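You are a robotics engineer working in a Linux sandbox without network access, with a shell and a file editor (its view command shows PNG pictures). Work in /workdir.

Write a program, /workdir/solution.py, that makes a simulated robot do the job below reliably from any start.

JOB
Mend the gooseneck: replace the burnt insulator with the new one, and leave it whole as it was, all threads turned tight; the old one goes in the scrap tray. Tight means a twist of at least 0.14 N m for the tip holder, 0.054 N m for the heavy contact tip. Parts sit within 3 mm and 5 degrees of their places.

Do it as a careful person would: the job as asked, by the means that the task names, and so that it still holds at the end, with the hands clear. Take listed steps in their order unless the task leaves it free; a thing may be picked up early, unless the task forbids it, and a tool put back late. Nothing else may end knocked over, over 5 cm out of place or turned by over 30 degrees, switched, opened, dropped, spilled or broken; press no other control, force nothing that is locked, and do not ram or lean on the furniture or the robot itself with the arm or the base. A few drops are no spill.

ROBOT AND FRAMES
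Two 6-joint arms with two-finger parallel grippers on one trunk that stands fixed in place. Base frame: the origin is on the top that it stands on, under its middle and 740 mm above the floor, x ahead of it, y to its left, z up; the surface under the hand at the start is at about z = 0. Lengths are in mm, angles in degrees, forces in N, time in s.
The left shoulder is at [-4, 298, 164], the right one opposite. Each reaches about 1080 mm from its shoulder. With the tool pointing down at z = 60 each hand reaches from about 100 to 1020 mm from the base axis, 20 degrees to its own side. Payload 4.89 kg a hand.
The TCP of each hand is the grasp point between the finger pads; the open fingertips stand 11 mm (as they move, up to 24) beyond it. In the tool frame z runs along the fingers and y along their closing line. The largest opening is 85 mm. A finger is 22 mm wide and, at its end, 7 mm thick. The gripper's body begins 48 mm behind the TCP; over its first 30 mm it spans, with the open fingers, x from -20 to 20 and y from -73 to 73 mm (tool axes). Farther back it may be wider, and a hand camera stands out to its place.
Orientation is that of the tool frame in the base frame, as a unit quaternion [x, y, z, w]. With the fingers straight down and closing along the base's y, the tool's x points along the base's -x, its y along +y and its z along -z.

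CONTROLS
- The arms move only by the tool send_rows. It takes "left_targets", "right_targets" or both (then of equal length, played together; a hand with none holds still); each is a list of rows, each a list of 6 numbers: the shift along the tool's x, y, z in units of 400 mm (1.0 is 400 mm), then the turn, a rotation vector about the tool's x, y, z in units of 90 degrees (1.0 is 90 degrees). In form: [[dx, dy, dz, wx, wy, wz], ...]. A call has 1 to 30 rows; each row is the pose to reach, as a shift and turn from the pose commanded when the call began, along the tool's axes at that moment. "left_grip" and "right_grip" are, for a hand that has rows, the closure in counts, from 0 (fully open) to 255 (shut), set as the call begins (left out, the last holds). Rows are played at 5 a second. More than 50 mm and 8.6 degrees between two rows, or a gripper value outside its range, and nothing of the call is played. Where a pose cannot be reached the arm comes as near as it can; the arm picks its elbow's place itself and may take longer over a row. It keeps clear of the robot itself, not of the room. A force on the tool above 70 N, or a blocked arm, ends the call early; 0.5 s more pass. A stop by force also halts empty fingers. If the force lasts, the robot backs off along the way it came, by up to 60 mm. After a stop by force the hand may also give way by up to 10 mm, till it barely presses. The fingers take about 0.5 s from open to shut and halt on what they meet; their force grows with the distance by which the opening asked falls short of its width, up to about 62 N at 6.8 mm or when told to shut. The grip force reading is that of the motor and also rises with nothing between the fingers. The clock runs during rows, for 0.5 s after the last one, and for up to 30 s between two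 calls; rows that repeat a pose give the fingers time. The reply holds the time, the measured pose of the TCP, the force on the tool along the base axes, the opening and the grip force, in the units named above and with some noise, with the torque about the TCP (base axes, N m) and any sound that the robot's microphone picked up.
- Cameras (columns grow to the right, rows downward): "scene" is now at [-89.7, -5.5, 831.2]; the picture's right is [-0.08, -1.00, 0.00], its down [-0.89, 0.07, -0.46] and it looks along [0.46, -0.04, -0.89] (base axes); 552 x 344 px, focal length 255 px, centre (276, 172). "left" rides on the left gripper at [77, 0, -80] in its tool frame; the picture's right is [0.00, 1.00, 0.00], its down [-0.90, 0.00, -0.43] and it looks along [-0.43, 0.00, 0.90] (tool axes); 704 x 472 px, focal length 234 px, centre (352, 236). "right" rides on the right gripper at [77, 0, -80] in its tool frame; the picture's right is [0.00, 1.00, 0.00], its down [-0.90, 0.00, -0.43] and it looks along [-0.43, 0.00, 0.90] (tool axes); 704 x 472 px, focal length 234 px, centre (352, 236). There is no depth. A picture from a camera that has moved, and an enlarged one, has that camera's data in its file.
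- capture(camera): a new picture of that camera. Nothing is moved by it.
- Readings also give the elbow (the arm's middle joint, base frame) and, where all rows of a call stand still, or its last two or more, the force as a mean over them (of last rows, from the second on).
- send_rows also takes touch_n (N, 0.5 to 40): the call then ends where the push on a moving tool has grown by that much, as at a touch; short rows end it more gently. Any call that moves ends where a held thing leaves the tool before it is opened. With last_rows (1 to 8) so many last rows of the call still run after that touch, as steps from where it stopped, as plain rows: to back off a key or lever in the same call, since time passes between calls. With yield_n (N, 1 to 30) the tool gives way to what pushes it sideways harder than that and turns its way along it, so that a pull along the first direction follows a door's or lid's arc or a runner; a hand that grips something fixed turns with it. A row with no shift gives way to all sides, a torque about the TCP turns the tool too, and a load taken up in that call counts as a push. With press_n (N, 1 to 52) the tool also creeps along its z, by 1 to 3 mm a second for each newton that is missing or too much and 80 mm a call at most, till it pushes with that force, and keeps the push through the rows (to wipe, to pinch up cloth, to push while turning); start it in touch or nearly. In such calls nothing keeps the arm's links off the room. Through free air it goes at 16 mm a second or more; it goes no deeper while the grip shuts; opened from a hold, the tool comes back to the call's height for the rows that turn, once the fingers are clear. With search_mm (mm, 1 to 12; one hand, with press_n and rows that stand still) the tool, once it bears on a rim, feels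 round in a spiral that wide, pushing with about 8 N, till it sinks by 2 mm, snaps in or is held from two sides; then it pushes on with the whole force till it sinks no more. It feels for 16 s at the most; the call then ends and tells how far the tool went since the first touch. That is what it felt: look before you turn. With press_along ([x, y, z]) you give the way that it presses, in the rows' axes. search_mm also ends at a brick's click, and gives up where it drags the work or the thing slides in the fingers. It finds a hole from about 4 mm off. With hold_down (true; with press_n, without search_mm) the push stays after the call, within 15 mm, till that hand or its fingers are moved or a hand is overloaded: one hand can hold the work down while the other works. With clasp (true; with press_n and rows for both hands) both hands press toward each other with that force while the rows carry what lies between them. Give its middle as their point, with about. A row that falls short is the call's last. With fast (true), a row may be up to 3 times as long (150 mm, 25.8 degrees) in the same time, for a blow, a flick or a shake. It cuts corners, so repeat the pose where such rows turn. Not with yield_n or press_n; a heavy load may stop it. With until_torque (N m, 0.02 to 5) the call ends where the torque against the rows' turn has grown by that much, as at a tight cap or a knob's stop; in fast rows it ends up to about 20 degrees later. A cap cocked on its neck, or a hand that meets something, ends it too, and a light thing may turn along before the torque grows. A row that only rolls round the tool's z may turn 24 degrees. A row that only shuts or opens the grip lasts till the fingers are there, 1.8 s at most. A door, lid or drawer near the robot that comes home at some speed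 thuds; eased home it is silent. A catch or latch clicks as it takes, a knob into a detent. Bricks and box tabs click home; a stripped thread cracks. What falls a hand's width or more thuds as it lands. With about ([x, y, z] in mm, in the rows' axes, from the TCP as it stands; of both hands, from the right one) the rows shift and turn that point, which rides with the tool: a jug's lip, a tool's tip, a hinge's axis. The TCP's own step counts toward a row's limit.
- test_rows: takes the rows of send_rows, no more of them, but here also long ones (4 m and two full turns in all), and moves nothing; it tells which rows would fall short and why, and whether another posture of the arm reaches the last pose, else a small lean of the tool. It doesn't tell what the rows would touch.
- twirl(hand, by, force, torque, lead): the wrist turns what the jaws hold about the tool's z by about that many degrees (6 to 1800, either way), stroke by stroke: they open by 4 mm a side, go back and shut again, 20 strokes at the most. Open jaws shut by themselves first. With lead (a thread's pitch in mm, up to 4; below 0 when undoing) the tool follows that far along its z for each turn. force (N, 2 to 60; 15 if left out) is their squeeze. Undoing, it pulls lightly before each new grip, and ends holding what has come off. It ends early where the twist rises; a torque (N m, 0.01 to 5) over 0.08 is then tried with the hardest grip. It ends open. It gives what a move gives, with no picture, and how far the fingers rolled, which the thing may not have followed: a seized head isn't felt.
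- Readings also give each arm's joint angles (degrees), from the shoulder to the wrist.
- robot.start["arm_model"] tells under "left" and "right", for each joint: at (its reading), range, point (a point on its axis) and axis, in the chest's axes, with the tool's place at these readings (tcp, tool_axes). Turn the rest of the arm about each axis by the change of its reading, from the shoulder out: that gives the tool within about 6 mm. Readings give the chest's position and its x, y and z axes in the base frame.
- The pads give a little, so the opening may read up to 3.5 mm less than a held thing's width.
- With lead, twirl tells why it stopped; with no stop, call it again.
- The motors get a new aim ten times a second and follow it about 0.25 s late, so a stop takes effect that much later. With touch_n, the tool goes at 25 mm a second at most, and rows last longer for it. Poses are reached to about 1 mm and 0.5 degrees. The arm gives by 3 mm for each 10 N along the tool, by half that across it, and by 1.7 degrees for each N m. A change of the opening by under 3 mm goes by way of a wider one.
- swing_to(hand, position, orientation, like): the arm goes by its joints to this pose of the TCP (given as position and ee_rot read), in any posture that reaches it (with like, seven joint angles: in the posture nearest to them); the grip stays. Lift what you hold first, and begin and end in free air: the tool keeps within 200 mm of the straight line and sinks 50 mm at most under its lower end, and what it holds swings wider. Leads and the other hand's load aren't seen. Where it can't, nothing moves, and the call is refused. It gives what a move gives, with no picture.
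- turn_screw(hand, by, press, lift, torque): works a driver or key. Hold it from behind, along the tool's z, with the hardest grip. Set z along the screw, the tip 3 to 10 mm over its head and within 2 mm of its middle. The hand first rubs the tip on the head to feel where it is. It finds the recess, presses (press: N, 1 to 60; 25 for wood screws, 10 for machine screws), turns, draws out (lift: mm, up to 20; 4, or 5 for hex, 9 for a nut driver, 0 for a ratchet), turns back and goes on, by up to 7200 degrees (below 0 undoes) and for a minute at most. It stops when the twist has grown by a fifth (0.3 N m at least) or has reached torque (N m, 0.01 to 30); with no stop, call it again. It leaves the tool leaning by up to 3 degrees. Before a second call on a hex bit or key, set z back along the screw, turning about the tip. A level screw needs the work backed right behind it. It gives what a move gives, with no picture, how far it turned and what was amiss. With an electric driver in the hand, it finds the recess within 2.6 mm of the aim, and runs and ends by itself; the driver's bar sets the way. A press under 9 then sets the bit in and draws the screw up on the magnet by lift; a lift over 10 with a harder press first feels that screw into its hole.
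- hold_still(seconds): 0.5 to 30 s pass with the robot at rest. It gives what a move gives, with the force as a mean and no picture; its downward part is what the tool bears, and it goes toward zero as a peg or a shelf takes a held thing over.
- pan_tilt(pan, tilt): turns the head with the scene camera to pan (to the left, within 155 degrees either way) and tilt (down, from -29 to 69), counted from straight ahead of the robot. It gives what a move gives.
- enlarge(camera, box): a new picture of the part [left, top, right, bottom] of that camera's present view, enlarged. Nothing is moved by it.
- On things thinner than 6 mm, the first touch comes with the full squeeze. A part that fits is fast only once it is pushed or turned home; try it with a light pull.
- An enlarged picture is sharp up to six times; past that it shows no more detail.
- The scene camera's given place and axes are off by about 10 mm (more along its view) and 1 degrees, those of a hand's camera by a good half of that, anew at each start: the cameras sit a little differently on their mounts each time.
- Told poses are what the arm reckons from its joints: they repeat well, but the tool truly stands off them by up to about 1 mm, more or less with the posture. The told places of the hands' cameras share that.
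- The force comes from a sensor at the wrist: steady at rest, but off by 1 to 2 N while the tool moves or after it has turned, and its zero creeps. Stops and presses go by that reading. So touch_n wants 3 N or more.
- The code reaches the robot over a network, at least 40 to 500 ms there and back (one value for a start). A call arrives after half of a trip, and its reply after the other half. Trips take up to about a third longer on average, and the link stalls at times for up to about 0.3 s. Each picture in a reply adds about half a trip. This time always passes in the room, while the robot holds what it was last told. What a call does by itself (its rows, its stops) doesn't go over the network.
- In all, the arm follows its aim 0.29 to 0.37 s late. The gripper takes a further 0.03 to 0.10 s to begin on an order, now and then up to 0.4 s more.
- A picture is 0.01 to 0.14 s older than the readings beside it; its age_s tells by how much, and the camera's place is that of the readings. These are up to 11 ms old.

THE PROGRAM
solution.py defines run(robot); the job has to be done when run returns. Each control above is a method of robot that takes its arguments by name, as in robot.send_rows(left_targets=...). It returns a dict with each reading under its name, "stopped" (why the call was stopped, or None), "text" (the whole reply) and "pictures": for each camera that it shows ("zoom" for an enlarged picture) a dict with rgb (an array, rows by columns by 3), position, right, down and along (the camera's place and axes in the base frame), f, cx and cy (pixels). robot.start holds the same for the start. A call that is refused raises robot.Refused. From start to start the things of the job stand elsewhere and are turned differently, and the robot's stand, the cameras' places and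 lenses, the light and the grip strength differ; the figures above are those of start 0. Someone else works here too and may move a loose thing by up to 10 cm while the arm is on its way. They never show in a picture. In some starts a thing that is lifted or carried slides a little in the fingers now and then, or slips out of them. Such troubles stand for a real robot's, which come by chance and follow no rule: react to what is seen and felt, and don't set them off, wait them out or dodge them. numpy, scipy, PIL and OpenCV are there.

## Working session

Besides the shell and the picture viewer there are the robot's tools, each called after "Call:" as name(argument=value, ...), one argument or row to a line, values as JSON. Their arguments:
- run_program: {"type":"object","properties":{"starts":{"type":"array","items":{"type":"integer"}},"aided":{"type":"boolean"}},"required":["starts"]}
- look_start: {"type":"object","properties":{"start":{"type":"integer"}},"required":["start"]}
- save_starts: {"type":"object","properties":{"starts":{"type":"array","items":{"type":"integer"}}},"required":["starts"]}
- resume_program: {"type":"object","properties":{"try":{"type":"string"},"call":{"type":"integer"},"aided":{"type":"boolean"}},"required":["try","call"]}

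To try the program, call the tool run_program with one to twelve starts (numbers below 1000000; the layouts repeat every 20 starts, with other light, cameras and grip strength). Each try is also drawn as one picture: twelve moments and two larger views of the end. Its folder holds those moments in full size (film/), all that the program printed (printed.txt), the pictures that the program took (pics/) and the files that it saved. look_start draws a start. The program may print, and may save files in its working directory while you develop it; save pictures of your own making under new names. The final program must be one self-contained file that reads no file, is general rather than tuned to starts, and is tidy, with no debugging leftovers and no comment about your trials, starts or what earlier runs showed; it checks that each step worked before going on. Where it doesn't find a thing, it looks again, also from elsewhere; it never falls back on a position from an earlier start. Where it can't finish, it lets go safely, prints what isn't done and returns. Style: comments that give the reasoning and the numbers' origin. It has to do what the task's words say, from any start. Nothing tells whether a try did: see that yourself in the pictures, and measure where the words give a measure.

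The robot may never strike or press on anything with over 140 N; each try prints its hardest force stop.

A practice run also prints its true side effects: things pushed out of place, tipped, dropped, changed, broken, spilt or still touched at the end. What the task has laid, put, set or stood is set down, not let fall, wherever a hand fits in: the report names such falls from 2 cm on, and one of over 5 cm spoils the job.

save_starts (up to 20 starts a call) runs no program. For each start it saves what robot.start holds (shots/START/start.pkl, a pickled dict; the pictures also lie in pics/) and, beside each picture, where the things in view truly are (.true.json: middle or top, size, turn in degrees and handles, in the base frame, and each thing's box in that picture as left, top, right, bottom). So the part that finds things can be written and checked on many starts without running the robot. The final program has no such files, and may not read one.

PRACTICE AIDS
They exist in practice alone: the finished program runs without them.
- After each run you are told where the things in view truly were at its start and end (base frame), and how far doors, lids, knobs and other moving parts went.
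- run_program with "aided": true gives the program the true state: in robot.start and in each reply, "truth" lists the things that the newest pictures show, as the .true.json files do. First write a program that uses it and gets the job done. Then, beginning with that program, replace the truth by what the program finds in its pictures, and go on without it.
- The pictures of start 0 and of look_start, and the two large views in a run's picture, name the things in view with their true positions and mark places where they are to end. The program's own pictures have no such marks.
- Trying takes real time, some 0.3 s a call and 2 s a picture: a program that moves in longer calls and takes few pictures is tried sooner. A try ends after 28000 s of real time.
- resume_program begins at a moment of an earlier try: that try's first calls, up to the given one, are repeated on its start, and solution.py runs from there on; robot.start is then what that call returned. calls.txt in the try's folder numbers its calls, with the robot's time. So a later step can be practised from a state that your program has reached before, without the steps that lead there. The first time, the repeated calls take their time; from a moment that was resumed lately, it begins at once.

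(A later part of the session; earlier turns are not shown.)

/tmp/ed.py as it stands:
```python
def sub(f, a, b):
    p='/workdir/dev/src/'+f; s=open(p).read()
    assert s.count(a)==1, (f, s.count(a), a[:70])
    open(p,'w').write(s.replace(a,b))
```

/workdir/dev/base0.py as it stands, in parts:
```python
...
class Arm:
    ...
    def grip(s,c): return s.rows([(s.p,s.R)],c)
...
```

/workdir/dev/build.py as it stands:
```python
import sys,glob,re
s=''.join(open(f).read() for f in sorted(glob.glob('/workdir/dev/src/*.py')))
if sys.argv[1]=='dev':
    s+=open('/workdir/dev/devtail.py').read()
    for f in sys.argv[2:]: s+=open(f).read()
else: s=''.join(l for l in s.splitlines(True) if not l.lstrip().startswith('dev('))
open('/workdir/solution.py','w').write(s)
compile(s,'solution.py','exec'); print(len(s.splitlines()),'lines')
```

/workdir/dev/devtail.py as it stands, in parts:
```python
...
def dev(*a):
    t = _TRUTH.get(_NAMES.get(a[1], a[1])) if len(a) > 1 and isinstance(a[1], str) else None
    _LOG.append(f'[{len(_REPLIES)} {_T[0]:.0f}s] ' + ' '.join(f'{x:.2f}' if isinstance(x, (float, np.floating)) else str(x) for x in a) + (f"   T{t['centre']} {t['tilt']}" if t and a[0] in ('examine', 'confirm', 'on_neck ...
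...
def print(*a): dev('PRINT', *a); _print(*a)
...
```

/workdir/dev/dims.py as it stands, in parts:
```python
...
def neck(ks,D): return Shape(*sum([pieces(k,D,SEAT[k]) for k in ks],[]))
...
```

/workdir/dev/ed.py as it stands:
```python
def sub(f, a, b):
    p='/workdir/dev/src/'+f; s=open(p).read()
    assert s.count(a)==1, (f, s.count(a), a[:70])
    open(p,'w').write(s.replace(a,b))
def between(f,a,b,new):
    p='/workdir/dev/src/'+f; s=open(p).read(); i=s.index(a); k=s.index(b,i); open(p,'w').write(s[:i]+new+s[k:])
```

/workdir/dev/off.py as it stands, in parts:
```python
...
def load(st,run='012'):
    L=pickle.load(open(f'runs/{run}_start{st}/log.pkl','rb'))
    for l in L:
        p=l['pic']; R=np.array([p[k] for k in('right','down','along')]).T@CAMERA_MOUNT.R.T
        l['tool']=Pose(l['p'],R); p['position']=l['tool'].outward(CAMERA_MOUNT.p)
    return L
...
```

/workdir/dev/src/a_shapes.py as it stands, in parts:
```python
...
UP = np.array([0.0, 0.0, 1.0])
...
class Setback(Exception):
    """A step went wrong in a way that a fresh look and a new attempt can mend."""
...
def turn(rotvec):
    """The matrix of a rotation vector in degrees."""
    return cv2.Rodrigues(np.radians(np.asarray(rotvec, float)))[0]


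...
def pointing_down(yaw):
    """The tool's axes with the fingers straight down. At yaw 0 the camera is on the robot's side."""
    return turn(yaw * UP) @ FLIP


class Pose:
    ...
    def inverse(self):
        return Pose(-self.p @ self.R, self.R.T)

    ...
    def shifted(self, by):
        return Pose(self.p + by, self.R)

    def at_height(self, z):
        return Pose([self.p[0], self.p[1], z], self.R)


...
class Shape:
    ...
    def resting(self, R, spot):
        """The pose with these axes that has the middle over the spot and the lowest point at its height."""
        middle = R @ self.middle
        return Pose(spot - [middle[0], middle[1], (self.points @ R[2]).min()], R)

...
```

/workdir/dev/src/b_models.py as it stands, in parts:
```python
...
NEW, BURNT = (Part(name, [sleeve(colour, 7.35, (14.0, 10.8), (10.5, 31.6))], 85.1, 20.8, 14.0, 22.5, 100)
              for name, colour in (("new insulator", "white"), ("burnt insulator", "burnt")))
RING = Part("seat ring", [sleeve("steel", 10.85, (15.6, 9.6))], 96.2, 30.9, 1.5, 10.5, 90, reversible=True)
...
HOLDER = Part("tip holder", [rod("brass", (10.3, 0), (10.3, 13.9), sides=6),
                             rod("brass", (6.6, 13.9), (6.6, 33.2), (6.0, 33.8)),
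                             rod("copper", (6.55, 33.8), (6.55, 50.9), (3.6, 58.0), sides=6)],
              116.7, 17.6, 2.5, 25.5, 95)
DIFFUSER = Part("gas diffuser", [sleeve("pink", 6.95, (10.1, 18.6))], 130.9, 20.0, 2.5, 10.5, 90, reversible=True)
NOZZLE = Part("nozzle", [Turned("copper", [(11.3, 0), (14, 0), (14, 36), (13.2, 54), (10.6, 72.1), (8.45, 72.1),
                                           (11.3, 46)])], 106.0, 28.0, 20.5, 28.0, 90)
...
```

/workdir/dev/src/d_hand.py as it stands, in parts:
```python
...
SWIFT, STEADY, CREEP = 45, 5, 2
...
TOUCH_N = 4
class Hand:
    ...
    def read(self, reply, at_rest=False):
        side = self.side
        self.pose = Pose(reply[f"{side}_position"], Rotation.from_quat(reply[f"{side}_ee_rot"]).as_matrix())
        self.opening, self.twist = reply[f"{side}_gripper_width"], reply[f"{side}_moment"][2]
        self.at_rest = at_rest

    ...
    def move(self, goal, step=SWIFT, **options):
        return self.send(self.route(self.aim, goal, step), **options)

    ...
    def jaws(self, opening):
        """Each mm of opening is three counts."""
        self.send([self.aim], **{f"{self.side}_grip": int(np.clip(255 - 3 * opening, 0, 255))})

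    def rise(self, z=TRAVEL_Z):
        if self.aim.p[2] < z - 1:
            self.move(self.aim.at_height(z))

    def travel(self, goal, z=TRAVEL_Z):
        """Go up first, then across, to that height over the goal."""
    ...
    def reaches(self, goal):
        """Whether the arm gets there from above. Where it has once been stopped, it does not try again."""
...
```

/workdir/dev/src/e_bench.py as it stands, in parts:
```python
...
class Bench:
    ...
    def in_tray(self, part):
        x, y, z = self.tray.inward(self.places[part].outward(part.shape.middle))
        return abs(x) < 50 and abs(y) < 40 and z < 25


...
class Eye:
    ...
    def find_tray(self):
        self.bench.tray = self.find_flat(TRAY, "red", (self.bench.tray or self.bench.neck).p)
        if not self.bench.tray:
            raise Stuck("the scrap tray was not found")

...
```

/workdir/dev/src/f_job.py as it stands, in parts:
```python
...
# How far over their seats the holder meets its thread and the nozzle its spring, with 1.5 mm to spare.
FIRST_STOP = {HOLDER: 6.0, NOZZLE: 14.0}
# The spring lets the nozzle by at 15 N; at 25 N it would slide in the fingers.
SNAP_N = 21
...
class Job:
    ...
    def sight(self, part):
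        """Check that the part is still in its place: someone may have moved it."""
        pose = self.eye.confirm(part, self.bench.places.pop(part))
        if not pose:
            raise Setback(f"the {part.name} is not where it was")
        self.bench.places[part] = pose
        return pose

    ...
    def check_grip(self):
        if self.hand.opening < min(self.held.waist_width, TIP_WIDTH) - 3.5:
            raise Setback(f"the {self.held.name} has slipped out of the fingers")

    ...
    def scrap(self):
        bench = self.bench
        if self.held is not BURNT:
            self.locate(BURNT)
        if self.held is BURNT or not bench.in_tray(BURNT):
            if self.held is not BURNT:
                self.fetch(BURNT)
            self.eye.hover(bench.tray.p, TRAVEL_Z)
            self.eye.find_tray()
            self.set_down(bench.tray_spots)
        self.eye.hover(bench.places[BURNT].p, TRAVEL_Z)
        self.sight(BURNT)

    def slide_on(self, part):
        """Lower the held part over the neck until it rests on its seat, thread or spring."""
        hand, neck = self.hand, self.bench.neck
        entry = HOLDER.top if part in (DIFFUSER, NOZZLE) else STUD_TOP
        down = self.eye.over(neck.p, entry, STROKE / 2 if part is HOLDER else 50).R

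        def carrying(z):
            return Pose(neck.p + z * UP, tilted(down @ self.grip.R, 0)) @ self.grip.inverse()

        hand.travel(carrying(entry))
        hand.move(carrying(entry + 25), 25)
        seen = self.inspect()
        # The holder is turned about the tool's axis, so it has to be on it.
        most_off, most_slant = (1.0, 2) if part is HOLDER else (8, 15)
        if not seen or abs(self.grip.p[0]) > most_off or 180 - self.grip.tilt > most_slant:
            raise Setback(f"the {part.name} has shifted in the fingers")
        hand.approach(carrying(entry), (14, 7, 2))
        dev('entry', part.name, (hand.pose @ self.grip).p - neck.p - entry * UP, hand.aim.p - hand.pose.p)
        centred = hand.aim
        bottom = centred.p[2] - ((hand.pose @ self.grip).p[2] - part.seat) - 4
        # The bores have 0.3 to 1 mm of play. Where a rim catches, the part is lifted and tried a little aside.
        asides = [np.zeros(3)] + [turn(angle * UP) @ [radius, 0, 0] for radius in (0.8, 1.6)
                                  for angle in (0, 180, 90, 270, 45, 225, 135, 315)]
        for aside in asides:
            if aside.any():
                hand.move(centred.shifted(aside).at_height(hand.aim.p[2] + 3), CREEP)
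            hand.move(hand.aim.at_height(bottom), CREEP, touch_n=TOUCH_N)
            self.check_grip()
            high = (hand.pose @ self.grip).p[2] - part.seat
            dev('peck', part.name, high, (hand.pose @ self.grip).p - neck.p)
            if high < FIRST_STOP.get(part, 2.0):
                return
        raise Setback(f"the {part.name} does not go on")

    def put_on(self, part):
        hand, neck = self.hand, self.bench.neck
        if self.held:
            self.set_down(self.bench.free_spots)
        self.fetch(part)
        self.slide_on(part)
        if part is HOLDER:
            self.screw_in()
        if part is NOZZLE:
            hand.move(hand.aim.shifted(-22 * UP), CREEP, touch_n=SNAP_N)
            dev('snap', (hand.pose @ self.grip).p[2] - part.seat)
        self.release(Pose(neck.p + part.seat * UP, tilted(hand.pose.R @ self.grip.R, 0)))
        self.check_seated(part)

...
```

```bash
cd /workdir; python - <<'EOF'
exec(open('/workdir/dev/ed.py').read())
f='f_job.py'
sub(f,"""FIRST_STOP = {HOLDER: 6.0, NOZZLE: 14.0}
""","""THREAD_HEIGHT, SPRING_HEIGHT = 6.5, 14.5
""")
sub(f,"""        hand.travel(carrying(entry))
""","""        def over_seat():
            return (hand.pose @ self.grip).p[2] - part.seat

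        hand.travel(carrying(entry))
""")
sub(f,"""        bottom = centred.p[2] - ((hand.pose @ self.grip).p[2] - part.seat) - 4
""","""        seated = centred.p[2] - over_seat()
""")
between(f,"""            hand.move(hand.aim.at_height(bottom), CREEP, touch_n=TOUCH_N)""","""        raise Setback(f"the {part.name} does not go on")""",
"""            # The aim lies past the seat, since the arm gives by 3 mm for each 10 N.
            hand.move(hand.aim.at_height(seated - 4), CREEP, touch_n=TOUCH_N)
            dev('peck', part.name, over_seat(), (hand.pose @ self.grip).p - neck.p)
            if part is NOZZLE and over_seat() < SPRING_HEIGHT:
                hand.move(hand.aim.at_height(seated - 9), CREEP, touch_n=SNAP_N)
                dev('snap', over_seat())
            self.check_grip()
            if over_seat() < (THREAD_HEIGHT if part is HOLDER else 2.0):
                return
""")
sub(f,"""        if part is NOZZLE:
            hand.move(hand.aim.shifted(-22 * UP), CREEP, touch_n=SNAP_N)
            dev('snap', (hand.pose @ self.grip).p[2] - part.seat)
""","")
sub(f,'''"""Lower the held part over the neck until it rests on its seat, thread or spring."""''','''"""Lower the held part over the neck until it rests on its seat or, the holder, on its thread."""''')
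sub(f,"""        self.sight(BURNT)
""","""        self.sight(BURNT)
        self.eye.find_tray()
        if not bench.in_tray(BURNT):
            raise Setback("the burnt insulator is not in the scrap tray")
""")
EOF
grep -h -B1 "left the tool\|slipped" runs/0*/log.txt 2>/dev/null | cut -c1-150 | head -30; grep -l "left the tool" runs/*/printed.txt
```

```text
[166 238s] heard thud [390.7, 39.7, 55.1]
[166 238s] PRINT Setback: stopped in row 8 (left hand): the held thing left the tool; the commanded pose is now the measured one
runs/017_start33/printed.txt
```

```bash
cd /workdir; grep -H "Setback" runs/01[0-7]*/printed.txt | cut -c1-170 | awk -F: '{print $1": "$3 $4}' | sort | uniq -c | head -40; ls dev; cat shots/0/pics/*scene.true.json | python -c "
import json,sys
d=json.load(sys.stdin)
for t in (d if isinstance(d,list) else d.get('things',d)): print(t if isinstance(t,str) else (t['name'],t.get('centre'),t.get('size')))"
```

```text
      3 runs/013_start0/printed.txt:  left hand out of reach, approached as far as the arm can
      2 runs/013_start0/printed.txt:  the nozzle did not come down where it should
     13 runs/013_start0/printed.txt:  there is no room to set the tip holder down
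      3 runs/013_start12/printed.txt:  left hand out of reach, approached as far as the arm can
     13 runs/013_start12/printed.txt:  there is no room to set the nozzle down
      2 runs/013_start2/printed.txt:  left hand out of reach, approached as far as the arm can
     14 runs/013_start2/printed.txt:  there is no room to set the tip holder down
     16 runs/014_start0/printed.txt:  left hand out of reach, approached as far as the arm can
      3 runs/014_start12/printed.txt:  the new insulator is not where it was
      5 runs/014_start12/printed.txt:  the new insulator would not stand up
     16 runs/015_start12/printed.txt:  there is no room to set the new insulator down
      1 runs/015_start17/printed.txt:  left hand out of reach, approached as far as the arm can
      7 runs/015_start17/printed.txt:  right hand out of reach, approached as far as the arm can
      8 runs/015_start19/printed.txt:  there is no room to take the new insulator
      1 runs/015_start5/printed.txt:  the new insulator is not where it was
      8 runs/015_start5/printed.txt:  the tip holder binds before it is down
      6 runs/016_start19/printed.txt:  stopped in row 6 (left hand) the arm was blocked (forearm on something outside); the commanded pose is now the measured one
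      1 runs/017_start27/printed.txt:  the nozzle is not on its seat
      1 runs/017_start30/printed.txt:  the nozzle is not on its seat
      1 runs/017_start33/printed.txt:  stopped in row 8 (left hand) the held thing left the tool; the commanded pose is now the measured one
base0.py
build.py
cal.pkl
cal2.pkl
calls.py
devtail.py
dims.pkl
dims.py
dims2.py
e1.py
e10.py
e2.py
e3.py
e4.py
e5.py
e6.py
e7.py
e8.py
e9.py
ed.py
mont.py
mz.py
off.py
p12.pkl
p19.pkl
pics.py
show.py
src
t1.py
t2.py
t3.py
t4.py
t5.py
('new insulator', [387.0, -167.0, 16.0], [28.0, 28.0, 32.0])
('nozzle seat ring', [300.0, -100.0, 101.0], [31.0, 31.0, 10.0])
('heavy contact tip', [300.0, -100.0, 159.0], [11.0, 13.0, 31.0])
('long nozzle', [300.0, -100.0, 142.0], [28.0, 28.0, 72.0])
('burnt insulator', [300.0, -100.0, 101.0], [28.0, 28.0, 32.0])
('neck scrap', None, [94.0, 114.0])
('leaflet', [593.0, -201.0, 133.0], [420.0, 193.0, 265.0])
('knurled nut', [500.0, 195.0, 8.0], [24.0, 24.0, 16.0])
('rubber spacer', [445.0, 195.0, 6.0], [20.0, 20.0, 12.0])
('scrap tray', [300.0, 40.0, 13.0], [100.0, 120.0, 25.0])
```

```bash
cd /workdir; cat > dev/moved.py <<'EOF'
import pickle,sys,glob,numpy as np
for d in sys.argv[1:]:
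    start,rep=pickle.load(open(d+'/replies.pkl','rb'))
    last={t['name']:(t['centre'],0) for t in start.get('truth',[]) if t.get('centre')}
    out=[]
    for i,(k,kw,r) in enumerate(rep):
        if not isinstance(r,dict): continue
        for t in r.get('truth',[]):
            if not t.get('centre'): continue
            n=t['name']
            if n in last and np.linalg.norm(np.subtract(t['centre'],last[n][0]))>6:
                if n in('new insulator','scrap tray') or 'board' in n or n not in ('long nozzle','nozzle seat ring','heavy contact tip','burnt insulator','tip holder','gas diffuser'):
                    out.append((n,last[n][1],i,last[n][0],t['centre']))
            last[n]=(t['centre'],i)
    print(d,out[:2])
EOF
python dev/moved.py runs/017_* runs/016_* runs/015_start5
```

```text
runs/017_start23 [('knurled nut', 0, 0, [500.0, 410.0, 8.0], [500.0, 245.0, 8.0]), ('rubber spacer', 0, 0, [445.0, 410.0, 6.0], [445.0, 245.0, 6.0])]
runs/017_start24 [('rubber spacer', 8, 8, [395.0, 145.0, 6.0], [395.0, 200.0, 6.0]), ('rubber spacer', 8, 9, [395.0, 200.0, 6.0], [395.0, 145.0, 6.0])]
runs/017_start26 [('rubber spacer', 5, 5, [445.0, 245.0, 6.0], [445.0, 300.0, 6.0]), ('rubber spacer', 5, 6, [445.0, 300.0, 6.0], [445.0, 245.0, 6.0])]
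runs/017_start27 [('rubber spacer', 5, 5, [445.0, 245.0, 6.0], [445.0, 300.0, 6.0]), ('knurled nut', 5, 5, [500.0, 245.0, 8.0], [500.0, 300.0, 8.0])]
runs/017_start28 [('knurled nut', 0, 0, [450.0, 360.0, 8.0], [450.0, 195.0, 8.0]), ('rubber spacer', 0, 0, [395.0, 360.0, 6.0], [395.0, 195.0, 6.0])]
runs/017_start29 [('knurled nut', 0, 0, [500.0, 200.0, 8.0], [500.0, 145.0, 8.0]), ('rubber spacer', 0, 0, [445.0, 200.0, 6.0], [445.0, 145.0, 6.0])]
runs/017_start30 [('knurled nut', 0, 0, [450.0, 305.0, 8.0], [450.0, 195.0, 8.0]), ('rubber spacer', 0, 0, [395.0, 305.0, 6.0], [395.0, 195.0, 6.0])]
runs/017_start31 [('rubber spacer', 8, 8, [445.0, 195.0, 6.0], [445.0, 250.0, 6.0]), ('rubber spacer', 8, 9, [445.0, 250.0, 6.0], [445.0, 195.0, 6.0])]
runs/017_start32 [('knurled nut', 0, 0, [500.0, 250.0, 8.0], [500.0, 195.0, 8.0]), ('rubber spacer', 0, 0, [445.0, 250.0, 6.0], [445.0, 195.0, 6.0])]
runs/017_start33 [('knurled nut', 0, 0, [500.0, 410.0, 8.0], [500.0, 245.0, 8.0]), ('rubber spacer', 0, 0, [445.0, 410.0, 6.0], [445.0, 245.0, 6.0])]
runs/017_start35 [('rubber spacer', 5, 5, [395.0, 245.0, 6.0], [395.0, 300.0, 6.0]), ('rubber spacer', 5, 6, [395.0, 300.0, 6.0], [395.0, 245.0, 6.0])]
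runs/017_start39 [('knurled nut', 0, 0, [450.0, 250.0, 8.0], [450.0, 195.0, 8.0]), ('rubber spacer', 0, 0, [395.0, 250.0, 6.0], [395.0, 195.0, 6.0])]
runs/016_start12 [('knurled nut', 0, 0, [500.0, 360.0, 8.0], [500.0, 195.0, 8.0]), ('rubber spacer', 0, 0, [445.0, 305.0, 6.0], [445.0, 195.0, 6.0])]
runs/016_start17 [('knurled nut', 0, 0, [450.0, 305.0, 8.0], [450.0, 195.0, 8.0]), ('knurled nut', 0, 0, [450.0, 195.0, 8.0], [450.0, 250.0, 8.0])]
runs/016_start19 [('rubber spacer', 8, 8, [395.0, 195.0, 6.0], [395.0, 250.0, 6.0]), ('rubber spacer', 8, 9, [395.0, 250.0, 6.0], [395.0, 195.0, 6.0])]
runs/016_start5 [('knurled nut', 0, 0, [500.0, 410.0, 8.0], [500.0, 245.0, 8.0]), ('rubber spacer', 0, 0, [445.0, 355.0, 6.0], [445.0, 245.0, 6.0])]
runs/015_start5 [('knurled nut', 0, 0, [500.0, 410.0, 8.0], [500.0, 245.0, 8.0]), ('rubber spacer', 0, 0, [445.0, 355.0, 6.0], [445.0, 245.0, 6.0])]
```

```bash
cd /workdir; cat > dev/moved.py <<'EOF'
import pickle,sys,glob,numpy as np
for d in sys.argv[1:]:
    start,rep=pickle.load(open(d+'/replies.pkl','rb'))
    last={t['name']:(t['centre'],0) for t in start.get('truth',[]) if t.get('centre')}
    out=[]
    for i,(k,kw,r) in enumerate(rep):
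        if not isinstance(r,dict): continue
        for t in r.get('truth',[]):
            if not t.get('centre'): continue
            n=t['name']
            if n in last and np.linalg.norm(np.subtract(t['centre'],last[n][0]))>6 and n not in('knurled nut','rubber spacer') and t['centre'][2]<60 and abs(last[n][0][2]-t['centre'][2])<15:
                    out.append((n,last[n][1],i,last[n][0],t['centre']))
            last[n]=(t['centre'],i)
    print(d,out[:3])
EOF
python dev/moved.py runs/017_* runs/016_* runs/015_*
```

```text
runs/017_start23 [('new insulator', 216, 217, [244.0, -7.0, 16.0], [244.0, -7.0, 30.0]), ('gas diffuser', 349, 350, [329.0, -220.0, 23.0], [329.0, -220.0, 37.0])]
runs/017_start24 [('gas diffuser', 354, 355, [280.0, -320.0, 23.0], [280.0, -320.0, 37.0])]
runs/017_start26 [('gas diffuser', 348, 349, [331.0, -221.0, 23.0], [330.0, -220.0, 37.0])]
runs/017_start27 [('gas diffuser', 350, 351, [330.0, -220.0, 23.0], [330.0, -220.0, 37.0])]
runs/017_start28 [('gas diffuser', 359, 360, [280.0, -270.0, 23.0], [280.0, -270.0, 36.0])]
runs/017_start29 []
runs/017_start30 [('gas diffuser', 351, 352, [280.0, -270.0, 23.0], [280.0, -270.0, 37.0])]
runs/017_start31 [('long nozzle', 62, 63, [379.0, -220.0, 55.0], [380.0, -220.0, 49.0]), ('gas diffuser', 351, 352, [329.0, -270.0, 23.0], [329.0, -270.0, 37.0])]
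runs/017_start32 [('nozzle seat ring', 351, 352, [390.0, -170.0, 5.0], [390.0, -170.0, 19.0]), ('gas diffuser', 453, 454, [390.0, -30.0, 10.0], [390.0, -30.0, 24.0])]
runs/017_start33 []
runs/017_start35 [('gas diffuser', 352, 353, [280.0, -221.0, 23.0], [281.0, -220.0, 37.0])]
runs/017_start39 [('new insulator', 294, 295, [152.0, -99.0, 13.0], [152.0, -99.0, 27.0]), ('new insulator', 327, 328, [169.0, -37.0, 16.0], [169.0, -37.0, 30.0]), ('nozzle seat ring', 358, 359, [339.0, 90.0, 5.0], [339.0, 90.0, 19.0])]
runs/016_start12 [('new insulator', 218, 219, [263.0, -179.0, 13.0], [263.0, -179.0, 27.0]), ('new insulator', 296, 297, [211.0, -140.0, 16.0], [211.0, -139.0, 30.0]), ('heavy contact tip', 358, 359, [391.0, -60.0, 43.0], [392.0, -60.0, 57.0])]
runs/016_start17 [('gas diffuser', 374, 375, [250.0, -221.0, 23.0], [250.0, -221.0, 37.0])]
runs/016_start19 [('new insulator', 222, 223, [332.0, -174.0, 13.0], [331.0, -174.0, 27.0]), ('new insulator', 489, 490, [140.0, -40.0, 16.0], [140.0, -40.0, 30.0])]
runs/016_start5 [('nozzle seat ring', 247, 248, [351.0, -230.0, 18.0], [350.0, -230.0, 32.0]), ('gas diffuser', 349, 350, [310.0, -171.0, 23.0], [310.0, -171.0, 37.0])]
runs/015_start0 []
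runs/015_start1 [('gas diffuser', 332, 333, [260.0, -180.0, 23.0], [259.0, -179.0, 37.0])]
runs/015_start12 [('new insulator', 218, 219, [264.0, -180.0, 13.0], [264.0, -180.0, 27.0])]
runs/015_start17 []
runs/015_start19 []
runs/015_start5 []
```

```bash
cd /workdir; python - <<'EOF'
import pickle,glob,json
for d in sorted(glob.glob('runs/017_*')):
    start,rep=pickle.load(open(d+'/replies.pkl','rb'))
    s=int(d.split('start')[1])
    a=[(t['centre'],t['tilt']) for t in start.get('truth',[]) if t['name']=='new insulator']
    b=next(((i,t['centre'],t['tilt']) for i,(k,kw,r) in enumerate(rep) if isinstance(r,dict) for t in r.get('truth',[]) if t['name']=='new insulator'),None)
    c=None
    for f in glob.glob(f'shots/{s%20}/pics/*.true.json'):
        j=json.load(open(f))
        for t in (j if isinstance(j,list) else j['things']):
            if t['name']=='new insulator': c=(t['centre'],t.get('tilt'))
    print(s,a,b,'| layout',c)
EOF
```

```text
23 [([244.0, -8.0, 16.0], 0)] (0, [244.0, -8.0, 16.0], 0) | layout ([244.0, -8.0, 16.0], 0)
24 [([147.0, -195.0, 16.0], 0)] (0, [147.0, -195.0, 16.0], 0) | layout ([147.0, -195.0, 16.0], 0)
26 [([306.0, -97.0, 24.0], 0)] (0, [306.0, -97.0, 24.0], 0) | layout ([306.0, -97.0, 24.0], 0)
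27 [([291.0, -97.0, 24.0], 0)] (0, [291.0, -97.0, 24.0], 0) | layout ([291.0, -97.0, 24.0], 0)
28 [([242.0, -62.0, 26.0], 11)] (0, [242.0, -62.0, 26.0], 11) | layout ([242.0, -62.0, 26.0], 11)
29 [([373.0, -135.0, 16.0], 0)] (0, [373.0, -135.0, 16.0], 0) | layout ([373.0, -135.0, 16.0], 0)
30 [([318.0, -98.0, 16.0], 0)] (0, [318.0, -98.0, 16.0], 0) | layout ([318.0, -98.0, 16.0], 0)
31 [([285.0, -57.0, 27.0], 14)] (0, [285.0, -57.0, 27.0], 14) | layout ([285.0, -58.0, 27.0], 14)
32 [([264.0, -179.0, 13.0], 100)] (0, [264.0, -179.0, 13.0], 100) | layout ([264.0, -179.0, 13.0], 100)
33 [([355.0, -21.0, 16.0], 0)] (0, [355.0, -21.0, 16.0], 0) | layout ([355.0, -21.0, 16.0], 0)
35 [([154.0, -161.0, 16.0], 0)] (0, [154.0, -161.0, 16.0], 0) | layout ([154.0, -161.0, 16.0], 0)
39 [([331.0, -174.0, 13.0], 100)] (0, [331.0, -174.0, 13.0], 100) | layout ([331.0, -174.0, 13.0], 100)
```

```bash
cd /workdir; cat > dev/drop.py <<'EOF'


# ---- test: let parts fall on purpose
_set = Job.set_down; _gone = set(); _rng = []
def _drop_set_down(self, spots, tilt=0):
    part, hand = self.held, self.hand
    if not _rng:
        _rng.append(np.random.default_rng(int(abs(sum(self.robot.start['pictures']['scene']['position'])) * 1000)))
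        r = _rng[0]
        keep = r.permutation(5)[:2]
        for k in keep: _gone.add((NOZZLE, DIFFUSER, HOLDER, RING, BURNT)[k])
    r = _rng[0]
    if part not in _gone and part is not NEW:
        _gone.add(part)
        relief = self.bench.relief(part)
        spot = spots(part, relief)[0]
        lean = r.choice([0, 25, 40, 40]) if part is not BURNT else 35
        a = r.uniform(0, 2 * np.pi)
        R = turn(lean * np.array([np.cos(a), np.sin(a) * 0.0, 0]) / abs(np.cos(a))) @ pointing_down(-90)
        pose = part.shape.resting(R @ self.grip.R, spot + 30 * UP)
        tool = pose @ self.grip.inverse()
        if not hand.reaches(tool):
            R = turn(-lean * np.array([np.sign(np.cos(a)), 0, 0])) @ pointing_down(-90)
            tool = part.shape.resting(R @ self.grip.R, spot + 30 * UP) @ self.grip.inverse()
        hand.travel(tool)
        hand.move(tool.shifted(40 * UP))
        hand.move(tool, STEADY, touch_n=4)
        dev('TESTDROP', part.name, lean, spot)
        hand.jaws(hand.opening + 25)
        hand.rise()
        hand.jaws(0)
        raise Setback('test drop')
    return _set(self, spots, tilt)
Job.set_down = _drop_set_down
EOF
python dev/build.py dev dev/drop.py
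```

```text
1589 lines
```

Call:
run_program(
  starts=[40,41,42,45,56,58],
  aided=true,
)

```text
start 40: the program ran to its end; ended at 1005 s after 619 calls; force stops 0; side effects: none; picture: runs/018_start40/film.png
truly, at the start (base frame, mm): new insulator middle [387.0, -167.0, 16.0], turned -149.0 degrees; nozzle seat ring middle [300.0, -100.0, 101.0], turned -90.0 degrees; heavy contact tip middle [300.0, -100.0, 159.0], turned -90.0 degrees; long nozzle middle [300.0, -100.0, 142.0], turned -90.0 degrees; neck scrap top [300.0, 40.0, 4.0], turned -90.0 degrees; leaflet middle [593.0, -201.0, 133.0], turned -98.0 degrees
truly, at the end (base frame, mm): new insulator middle [300.0, -100.0, 101.0], turned 122.0 degrees; nozzle seat ring middle [301.0, -100.0, 101.0], turned -104.0 degrees; heavy contact tip middle [300.0, -100.0, 159.0], turned -98.0 degrees; long nozzle middle [301.0, -100.0, 142.0], turned -92.0 degrees; burnt insulator middle [300.0, 27.0, 20.0], turned -174.0 degrees; neck scrap top [300.0, 40.0, 4.0], turned -90.0 degrees; scrap tray middle [300.0, 40.0, 13.0], turned -90.0 degrees; parts board middle [325.0, -250.0, 7.0], turned -90.0 degrees; leaflet middle [593.0, -201.0, 133.0], turned -98.0 degrees
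Setback: test drop
Setback: test drop
Setback: test drop
The gooseneck is mended and the burnt insulator is in the scrap tray.

start 41: the program ran to its end; ended at 612 s after 424 calls; force stops 0; side effects: none; picture: runs/018_start41/film.png
truly, at the start (base frame, mm): new insulator middle [234.0, -246.0, 29.0], turned 125.0 degrees; nozzle seat ring middle [300.0, -50.0, 101.0], turned -90.0 degrees; heavy contact tip middle [300.0, -50.0, 159.0], turned -90.0 degrees; long nozzle middle [300.0, -50.0, 142.0], turned -90.0 degrees; burnt insulator middle [300.0, -50.0, 101.0], turned -90.0 degrees; neck scrap top [300.0, 90.0, 4.0], turned -90.0 degrees; leaflet middle [584.0, -34.0, 133.0], turned -82.0 degrees; scrap tray middle [300.0, 90.0, 13.0], turned -90.0 degrees
truly, at the end (base frame, mm): new insulator middle [234.0, -246.0, 29.0], turned 125.0 degrees; nozzle seat ring middle [300.0, -50.0, 101.0], turned -90.0 degrees; gas diffuser middle [352.0, -116.0, 10.0], turned -100.0 degrees; tip holder middle [300.0, -50.0, 134.0], turned -90.0 degrees; heavy contact tip middle [300.0, -50.0, 159.0], turned -90.0 degrees; long nozzle middle [339.0, -180.0, 49.0], turned -90.0 degrees; neck scrap top [300.0, 90.0, 4.0], turned -90.0 degrees; parts board middle [287.0, -205.0, 7.0], turned -90.0 degrees; leaflet middle [584.0, -34.0, 133.0], turned -82.0 degrees; scrap tray middle [300.0, 90.0, 13.0], turned -90.0 degrees; rubber spacer middle [445.0, 245.0, 6.0], turned -90.0 degrees
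Setback: left hand out of reach, approached as far as the arm can
Setback: left hand out of reach, approached as far as the arm can
Setback: test drop
Setback: the gas diffuser is not where it was
Setback: there is no room to take the gas diffuser
Setback: there is no room to take the gas diffuser
Setback: there is no room to take the gas diffuser
Setback: there is no room to take the gas diffuser
Setback: there is no room to take the gas diffuser
Setback: there is no room to take the gas diffuser
Stopped: one step went wrong again and again. Not done: take off the gas diffuser; take off the tip holder; take off the seat ring; put the burnt insulator in the scrap tray; put on the new insulator; put on the seat ring; put on the tip holder; tighten the contact tip; put on the gas diffuser; put on the nozzle; look the work over

start 42: the program ran to its end; ended at 180 s after 389 calls; force stops 0; side effects: none; picture: runs/018_start42/film.png
truly, at the start (base frame, mm): new insulator middle [262.0, -64.0, 26.0], turned -1.0 degrees; nozzle seat ring middle [250.0, -100.0, 101.0], turned -90.0 degrees; heavy contact tip middle [250.0, -100.0, 159.0], turned -90.0 degrees; long nozzle middle [250.0, -100.0, 142.0], turned -90.0 degrees; burnt insulator middle [250.0, -100.0, 101.0], turned -90.0 degrees; neck scrap top [250.0, 40.0, 4.0], turned -90.0 degrees; leaflet middle [493.0, -141.0, 133.0], turned -92.0 degrees; knurled nut middle [450.0, 195.0, 8.0], turned -90.0 degrees; rubber spacer middle [395.0, 195.0, 6.0], turned -90.0 degrees; knurled nut middle [450.0, 250.0, 8.0], turned -90.0 degrees; rubber spacer middle [395.0, 250.0, 6.0], turned -90.0 degrees; knurled nut middle [450.0, 305.0, 8.0], turned -90.0 degrees; scrap tray middle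 [250.0, 40.0, 13.0], turned -90.0 degrees; rubber spacer middle [395.0, 305.0, 6.0], turned -90.0 degrees
truly, at the end (base frame, mm): new insulator middle [262.0, -64.0, 26.0], turned -1.0 degrees; nozzle seat ring middle [250.0, -100.0, 101.0], turned -90.0 degrees; long nozzle middle [331.0, -250.0, 27.0], turned 135.0 degrees; burnt insulator middle [250.0, -100.0, 101.0], turned -90.0 degrees; neck scrap top [250.0, 40.0, 4.0], turned -90.0 degrees; parts board middle [275.0, -250.0, 7.0], turned -90.0 degrees; leaflet middle [493.0, -141.0, 133.0], turned -92.0 degrees; scrap tray middle [250.0, 40.0, 13.0], turned -90.0 degrees
Setback: test drop
Setback: there is no room to set the nozzle down
Setback: there is no room to set the nozzle down
Setback: there is no room to set the nozzle down
Setback: there is no room to set the nozzle down
Setback: there is no room to set the nozzle down
Setback: there is no room to set the nozzle down
Setback: there is no room to set the nozzle down
Stopped: one step went wrong again and again. Not done: take off the nozzle; take off the gas diffuser; take off the tip holder; take off the seat ring; put the burnt insulator in the scrap tray; put on the new insulator; put on the seat ring; put on the tip holder; tighten the contact tip; put on the gas diffuser; put on the nozzle; look the work over

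start 45: the program ran to its end; ended at 962 s after 672 calls; force stops 0; side effects: none; picture: runs/018_start45/film.png
truly, at the start (base frame, mm): new insulator middle [303.0, -9.0, 24.0], turned -96.0 degrees; nozzle seat ring middle [300.0, -50.0, 101.0], turned -90.0 degrees; heavy contact tip middle [300.0, -50.0, 159.0], turned -90.0 degrees; long nozzle middle [300.0, -50.0, 142.0], turned -90.0 degrees; burnt insulator middle [300.0, -50.0, 101.0], turned -90.0 degrees; neck scrap top [300.0, 90.0, 4.0], turned -90.0 degrees; knurled nut middle [500.0, 245.0, 8.0], turned -90.0 degrees; leaflet middle [552.0, -163.0, 133.0], turned -92.0 degrees; rubber spacer middle [445.0, 245.0, 6.0], turned -90.0 degrees; knurled nut middle [500.0, 300.0, 8.0], turned -90.0 degrees; rubber spacer middle [445.0, 300.0, 6.0], turned -90.0 degrees; knurled nut middle [500.0, 355.0, 8.0], turned -90.0 degrees; rubber spacer middle [445.0, 355.0, 6.0], turned -90.0 degrees; scrap tray middle [300.0, 90.0, 13.0], turned -90.0 degrees; knurled nut middle [500.0, 410.0, 8.0], turned -90.0 degrees; rubber spacer middle [445.0, 410.0, 6.0], turned -90.0 degrees
truly, at the end (base frame, mm): new insulator middle [300.0, -50.0, 101.0], turned 173.0 degrees; nozzle seat ring middle [300.0, -50.0, 101.0], turned -162.0 degrees; heavy contact tip middle [300.0, -50.0, 159.0], turned 26.0 degrees; long nozzle middle [301.0, -50.0, 142.0], turned -86.0 degrees; burnt insulator middle [300.0, 78.0, 20.0], turned -178.0 degrees; neck scrap top [300.0, 90.0, 4.0], turned -90.0 degrees; scrap tray middle [300.0, 90.0, 13.0], turned -90.0 degrees; parts board middle [325.0, -200.0, 7.0], turned -90.0 degrees; leaflet middle [552.0, -163.0, 133.0], turned -92.0 degrees
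Setback: test drop
Setback: test drop
Setback: test drop
Setback: stopped in row 4 (left hand): the held thing left the tool; the commanded pose is now the measured one
The gooseneck is mended and the burnt insulator is in the scrap tray.

start 56: the program ran to its end; ended at 174 s after 131 calls; force stops 0; side effects: none; picture: runs/018_start56/film.png
truly, at the start (base frame, mm): new insulator middle [178.0, -62.0, 16.0], turned -34.0 degrees; long nozzle middle [250.0, -100.0, 142.0], turned -90.0 degrees; neck scrap top [250.0, 40.0, 4.0], turned -90.0 degrees; leaflet middle [535.0, -86.0, 133.0], turned -84.0 degrees; knurled nut middle [450.0, 195.0, 8.0], turned -90.0 degrees; rubber spacer middle [395.0, 195.0, 6.0], turned -90.0 degrees; knurled nut middle [450.0, 250.0, 8.0], turned -90.0 degrees; rubber spacer middle [395.0, 250.0, 6.0], turned -90.0 degrees; knurled nut middle [450.0, 305.0, 8.0], turned -90.0 degrees
truly, at the end (base frame, mm): new insulator middle [178.0, -62.0, 16.0], turned -34.0 degrees; nozzle seat ring middle [250.0, -100.0, 101.0], turned -90.0 degrees; gas diffuser middle [250.0, -100.0, 140.0], turned -90.0 degrees; tip holder middle [250.0, -100.0, 134.0], turned -90.0 degrees; heavy contact tip middle [250.0, -100.0, 159.0], turned -90.0 degrees; long nozzle middle [321.0, -170.0, 21.0], turned -168.0 degrees; burnt insulator middle [250.0, -100.0, 101.0], turned -90.0 degrees; neck scrap top [250.0, 40.0, 4.0], turned -90.0 degrees; scrap tray middle [250.0, 40.0, 13.0], turned -90.0 degrees; leaflet middle [535.0, -86.0, 133.0], turned -84.0 degrees; parts board middle [275.0, -250.0, 7.0], turned -90.0 degrees; rubber spacer middle [395.0, 195.0, 6.0], turned -90.0 degrees
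Setback: test drop
Stopped: the nozzle was not found. Not done: take off the nozzle; take off the gas diffuser; take off the tip holder; take off the seat ring; put the burnt insulator in the scrap tray; put on the new insulator; put on the seat ring; put on the tip holder; tighten the contact tip; put on the gas diffuser; put on the nozzle; look the work over

start 58: the program ran to its end; ended at 441 s after 352 calls; force stops 0; side effects: none; picture: runs/018_start58/film.png
truly, at the start (base frame, mm): new insulator middle [176.0, -144.0, 16.0], turned 68.0 degrees; nozzle seat ring middle [250.0, -100.0, 101.0], turned -90.0 degrees; long nozzle middle [250.0, -100.0, 142.0], turned -90.0 degrees; burnt insulator middle [250.0, -100.0, 101.0], turned -90.0 degrees; neck scrap top [250.0, 40.0, 4.0], turned -90.0 degrees; leaflet middle [541.0, -74.0, 133.0], turned -81.0 degrees
truly, at the end (base frame, mm): new insulator middle [176.0, -144.0, 16.0], turned 68.0 degrees; nozzle seat ring middle [250.0, -100.0, 101.0], turned -90.0 degrees; gas diffuser middle [291.0, -176.0, 10.0], turned -144.0 degrees; tip holder middle [250.0, -100.0, 134.0], turned -90.0 degrees; long nozzle middle [330.0, -220.0, 49.0], turned -159.0 degrees; burnt insulator middle [250.0, -100.0, 101.0], turned -90.0 degrees; neck scrap top [250.0, 40.0, 4.0], turned -90.0 degrees; parts board middle [275.0, -250.0, 7.0], turned -90.0 degrees; leaflet middle [541.0, -74.0, 133.0], turned -81.0 degrees; scrap tray middle [250.0, 40.0, 13.0], turned -90.0 degrees
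Setback: test drop
Setback: test drop
Setback: there is no room to take the gas diffuser
Setback: there is no room to take the gas diffuser
Setback: there is no room to take the gas diffuser
Setback: there is no room to take the gas diffuser
Setback: there is no room to take the gas diffuser
Setback: there is no room to take the gas diffuser
Setback: there is no room to take the gas diffuser
Stopped: one step went wrong again and again. Not done: take off the gas diffuser; take off the tip holder; take off the seat ring; put the burnt insulator in the scrap tray; put on the new insulator; put on the seat ring; put on the tip holder; tighten the contact tip; put on the gas diffuser; put on the nozzle; look the work over
```

```bash
cd /workdir; for s in 41 42 56; do echo == $s; grep -v "^\[[0-9]* [0-9]*s\] flat" runs/018_start$s/log.txt | head -34 | cut -c1-170; done
```

```text
== 41
[0 0s] STEP find the gooseneck, the tray and the new insulator
[20 23s] cal [ -2.21   5.53 -12.27  -1.2   -0.07  -0.07  10.09  -1.92   0.17] [299.86 -49.85   0.  ] [0.83 0.84 0.88 0.82 0.74 0.64 0.62 0.31]
[40 52s] cal [ -1.68   5.57 -12.23  -1.2   -0.22   0.08  10.18  -2.99   0.1 ] [299.92 -50.05   0.  ] [0.49 0.84 0.88 0.83 0.76 0.59 0.65 0.33]
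[53 73s] PRINT Setback: left hand out of reach, approached as far as the arm can
[60 81s] drift [-0.1  0.1  0. ] [ 0.12  0.46 -0.54]
[75 97s] cal [ -2.01   5.52 -12.31  -1.2   -0.17   0.04  10.26  -2.82   0.19] [299.83 -50.06   0.  ] [0.84 0.84 0.88 0.81 0.82 0.63 0.65 0.34]
[80 109s] drift [-0.76 -1.05 -0.8 ] [-0.02 -0.36  0.5 ]
[83 113s] drift [-0.95  0.42 -1.1 ] [-0.01 -0.23 -0.18]
[95 126s] cal [ -5.3    3.8  -28.52  -2.59   0.8   -1.2   13.47  19.25   1.08] [300.38 -50.21   0.  ] [0.12 0.19 0.34 0.29 0.32 0.16 0.39 0.14]
[107 144s] drift [-0.59 -0.12  1.5 ] [ 0.07  0.47 -0.1 ]
[108 147s] PRINT Setback: left hand out of reach, approached as far as the arm can
[130 171s] cal [ -1.97   5.68 -12.52  -1.19  -0.12   0.03  10.33  -1.84   0.13] [299.84 -50.01   0.  ] [0.86 0.84 0.88 0.85 0.84 0.67 0.75 0.36]
[140 184s] lead new insulator 0.91 [ 233.95 -246.28   28.8 ] 0.24   T[234.0, -246.0, 29.0] 0
[150 201s] examine new insulator 0.85 [ 233.89 -246.15   28.8 ] 0.00   T[234.0, -246.0, 29.0] 0
[150 201s] STEP take off the nozzle
[155 212s] confirm nozzle 0.93 [0.   0.38 0.  ]   T[300.0, -50.0, 142.0] 0
[160 220s] confirm nozzle 0.94 [ 0.37 -0.13  0.  ]   T[300.0, -50.0, 142.0] 0
[162 224s] closed nozzle 28.10 [ 0.79 -0.14  0.  ] 48.37 [ 0.  0. -1.] 0.00 44.00 [ 0.   0.  44.4]
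[163 226s] heard pop [300.5, -50.1, 164.9]
[169 233s] empty [ 339.84 -180.01   13.  ] 0
[172 237s] in_hand nozzle 0.91 0.90 [ 0.09 -0.1  -0.29  0.03] [ 0.21 -0.11 -0.5   0.05]   T[339.0, -180.0, 107.0] 0
[174 243s] set nozzle [-0.39 -0.39 -0.1 ] 179.97
[177 247s] STEP take off the gas diffuser
[181 252s] confirm gas diffuser 0.81 [-0.26  0.02  0.  ]   T[300.0, -50.0, 140.0] 0
[186 258s] confirm gas diffuser 0.84 [0.42 0.13 0.  ]   T[300.0, -50.0, 140.0] 0
[188 261s] closed gas diffuser 20.20 [ 0.4  -0.14 -0.54] 48.40 [ 0.  0. -1.] 0.00 36.00 [ 0.    0.   26.84]
[195 275s] TESTDROP gas diffuser 25 [ 259.84 -180.01   13.  ]
[198 280s] PRINT Setback: test drop
[207 294s] on_neck gas diffuser 0.10 [ 0.54 -0.04  2.17] 0.97   T[258.0, -123.0, 10.0] 90
[217 304s] lead gas diffuser 0.79 [ 258.1  -123.26   10.1 ] 91.00   T[258.0, -123.0, 10.0] 90
[227 318s] examine gas diffuser 0.78 [ 257.65 -123.75   10.32] 89.44   T[258.0, -123.0, 10.0] 90
[236 335s] confirm gas diffuser 0.80 [-0.29  0.83  0.  ]   T[258.0, -123.0, 10.0] 90
[241 342s] confirm gas diffuser 0.04 [ 4.14 -0.16  0.  ]   T[352.0, -116.0, 10.0] 90
[241 342s] PRINT Setback: the gas diffuser is not where it was
== 42
[0 0s] STEP find the gooseneck, the tray and the new insulator
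[20 19s] cal [ -1.41   3.55 -10.12  -0.13   0.37   0.15  -0.     1.23  -0.18] [250.39 -99.66   0.  ] [0.69 0.83 0.78 0.79 0.8  0.76 0.66 0.8 ]
[30 31s] lead new insulator 0.82 [264.09 -63.28  23.6 ] 3.70   T[262.0, -64.0, 26.0] 13
[40 46s] examine new insulator 0.83 [262.38 -64.    26.63] 12.87   T[262.0, -64.0, 26.0] 13
[40 46s] STEP take off the nozzle
[45 54s] confirm nozzle 0.91 [-0.08 -0.12  0.  ]   T[250.0, -100.0, 142.0] 0
[50 61s] confirm nozzle 0.92 [ 0.45 -0.02  0.  ]   T[250.0, -100.0, 142.0] 0
[52 63s] closed nozzle 27.50 [ 0.04 -0.21  0.3 ] 46.08 [ 0.  0. -1.] 0.00 44.00 [ 0.   0.  44.4]
[53 65s] heard pop [251.2, -100.1, 167.2]
[59 76s] TESTDROP nozzle 40 [ 330.39 -219.66   13.  ]
[62 80s] PRINT Setback: test drop
[72 93s] on_neck nozzle 0.08 [-0.89  0.52 -3.37] 1.59   T[366.0, -161.0, 14.0] 90
[82 101s] lead nozzle 0.79 [ 367.97 -159.92   14.  ] 91.61   T[366.0, -161.0, 14.0] 90
[92 115s] examine nozzle 0.87 [ 367.21 -160.39   13.25] 90.50   T[366.0, -161.0, 14.0] 90
[155 129s] confirm nozzle 0.88 [-0.02  0.27  0.  ]   T[366.0, -161.0, 14.0] 90
[160 135s] confirm nozzle 0.81 [-0.29 -0.64  0.  ]   T[366.0, -161.0, 14.0] 90
[162 138s] closed nozzle 26.70 [ 0.53 -0.48 -0.39] -29.89 [ 0.91  0.   -0.42] 25.50 36.00 [-27.07   0.    32.11]
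[194 141s] PRINT Setback: there is no room to set the nozzle down
[225 145s] PRINT Setback: there is no room to set the nozzle down
[255 145s] PRINT Setback: there is no room to set the nozzle down
[285 145s] PRINT Setback: there is no room to set the nozzle down
[315 145s] PRINT Setback: there is no room to set the nozzle down
[345 145s] PRINT Setback: there is no room to set the nozzle down
[375 145s] PRINT Setback: there is no room to set the nozzle down
[375 145s] PRINT Stopped: one step went wrong again and again. Not done: take off the nozzle; take off the gas diffuser; take off the tip holder; take off the seat ring; 
[380 166s] empty [ 330.39 -249.66   13.  ] 0
[384 171s] in_hand nozzle 0.86 0.87 [ 0.05 -0.09 -0.07 64.81] [ 0.34 -0.11 -0.34 64.61]   T[331.0, -250.0, 84.0] 90
[386 176s] set nozzle [ 1.26  0.08 -0.31] 154.81
== 56
[0 0s] STEP find the gooseneck, the tray and the new insulator
[20 19s] cal [ 5.77  5.24 -5.66 -0.26 -0.41 -0.27  4.61  2.02  0.11] [249.94 -99.7    0.  ] [0.62 0.72 0.74 0.71 0.63 0.7  0.51 0.45]
[30 31s] lead new insulator 0.85 [178.12 -61.18  15.8 ] 175.52   T[178.0, -62.0, 16.0] 0
[40 46s] examine new insulator 0.71 [177.6  -61.68  15.8 ] 0.00   T[178.0, -62.0, 16.0] 0
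[40 46s] STEP take off the nozzle
[45 56s] confirm nozzle 0.81 [-0.05 -0.29  0.  ]   T[250.0, -100.0, 142.0] 0
[50 62s] confirm nozzle 0.78 [0.5  0.21 0.  ]   T[250.0, -100.0, 142.0] 0
[52 65s] closed nozzle 27.60 [-0.2  -0.22 -0.2 ] 45.98 [ 0.  0. -1.] 0.00 44.00 [ 0.   0.  44.4]
[53 67s] heard pop [250.0, -100.0, 165.7]
[59 78s] TESTDROP nozzle 40 [ 329.94 -219.7    13.  ]
[62 82s] PRINT Setback: test drop
[72 96s] on_neck nozzle 0.07 [1.05 2.11 3.94] 2.26   T[321.0, -170.0, 21.0] 108
[82 103s] lead nozzle 0.63 [ 324.17 -170.66   14.  ] 96.80   T[321.0, -170.0, 21.0] 108
[92 117s] examine nozzle 0.50 [ 320.94 -171.42   20.32] 67.88   T[321.0, -170.0, 21.0] 108
[92 117s] lead nozzle 0.61 [ 324.18 -170.69   14.  ] 96.61   T[321.0, -170.0, 21.0] 108
[92 117s] lead nozzle 0.56 [ 322.94 -171.14   14.  ] 93.98   T[321.0, -170.0, 21.0] 108
[98 123s] lead nozzle 0.76 [ 321.09 -170.67   14.  ] 90.73   T[321.0, -170.0, 21.0] 108
[98 123s] lead nozzle 0.75 [ 321.08 -170.61   14.  ] 91.34   T[321.0, -170.0, 21.0] 108
[98 123s] lead nozzle 0.75 [ 321.08 -170.61   14.  ] 91.34   T[321.0, -170.0, 21.0] 108
[103 135s] lead nozzle 0.51 [ 324.51 -171.05   14.  ] 89.29   T[321.0, -170.0, 21.0] 108
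[103 135s] lead nozzle 0.51 [ 324.12 -170.6    14.  ] 87.73   T[321.0, -170.0, 21.0] 108
[103 135s] lead nozzle 0.49 [ 318.47 -158.82   14.  ] 94.60   T[321.0, -170.0, 21.0] 108
[108 142s] lead nozzle 0.63 [ 322.17 -169.84   14.  ] 96.22   T[321.0, -170.0, 21.0] 108
[108 142s] lead nozzle 0.61 [ 322.04 -169.77   14.  ] 96.39   T[321.0, -170.0, 21.0] 108
[108 142s] lead nozzle 0.60 [ 322.01 -169.69   14.  ] 96.28   T[321.0, -170.0, 21.0] 108
[113 149s] lead nozzle 0.47 [ 325.43 -170.72   14.  ] 95.77   T[321.0, -170.0, 21.0] 108
[113 149s] lead nozzle 0.47 [ 325.28 -170.8    14.  ] 94.90   T[321.0, -170.0, 21.0] 108
[113 149s] lead nozzle 0.45 [ 325.68 -170.74   14.  ] 95.01   T[321.0, -170.0, 21.0] 108
[118 156s] lead nozzle 0.77 [ 320.9  -169.91   14.  ] 93.69   T[321.0, -170.0, 21.0] 108
[118 156s] lead nozzle 0.77 [ 320.86 -169.93   14.  ] 93.72   T[321.0, -170.0, 21.0] 108
[118 156s] lead nozzle 0.77 [ 320.88 -169.93   14.  ] 93.70   T[321.0, -170.0, 21.0] 108
[125 164s] lead nozzle 0.17 [474.3   -3.41  14.  ] 88.06   T[321.0, -170.0, 21.0] 108
[130 168s] lead nozzle 0.71 [ 321.74 -169.35   14.  ] 94.24   T[321.0, -170.0, 21.0] 108
[130 168s] lead nozzle 0.71 [ 321.75 -169.36   14.  ] 94.20   T[321.0, -170.0, 21.0] 108
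```

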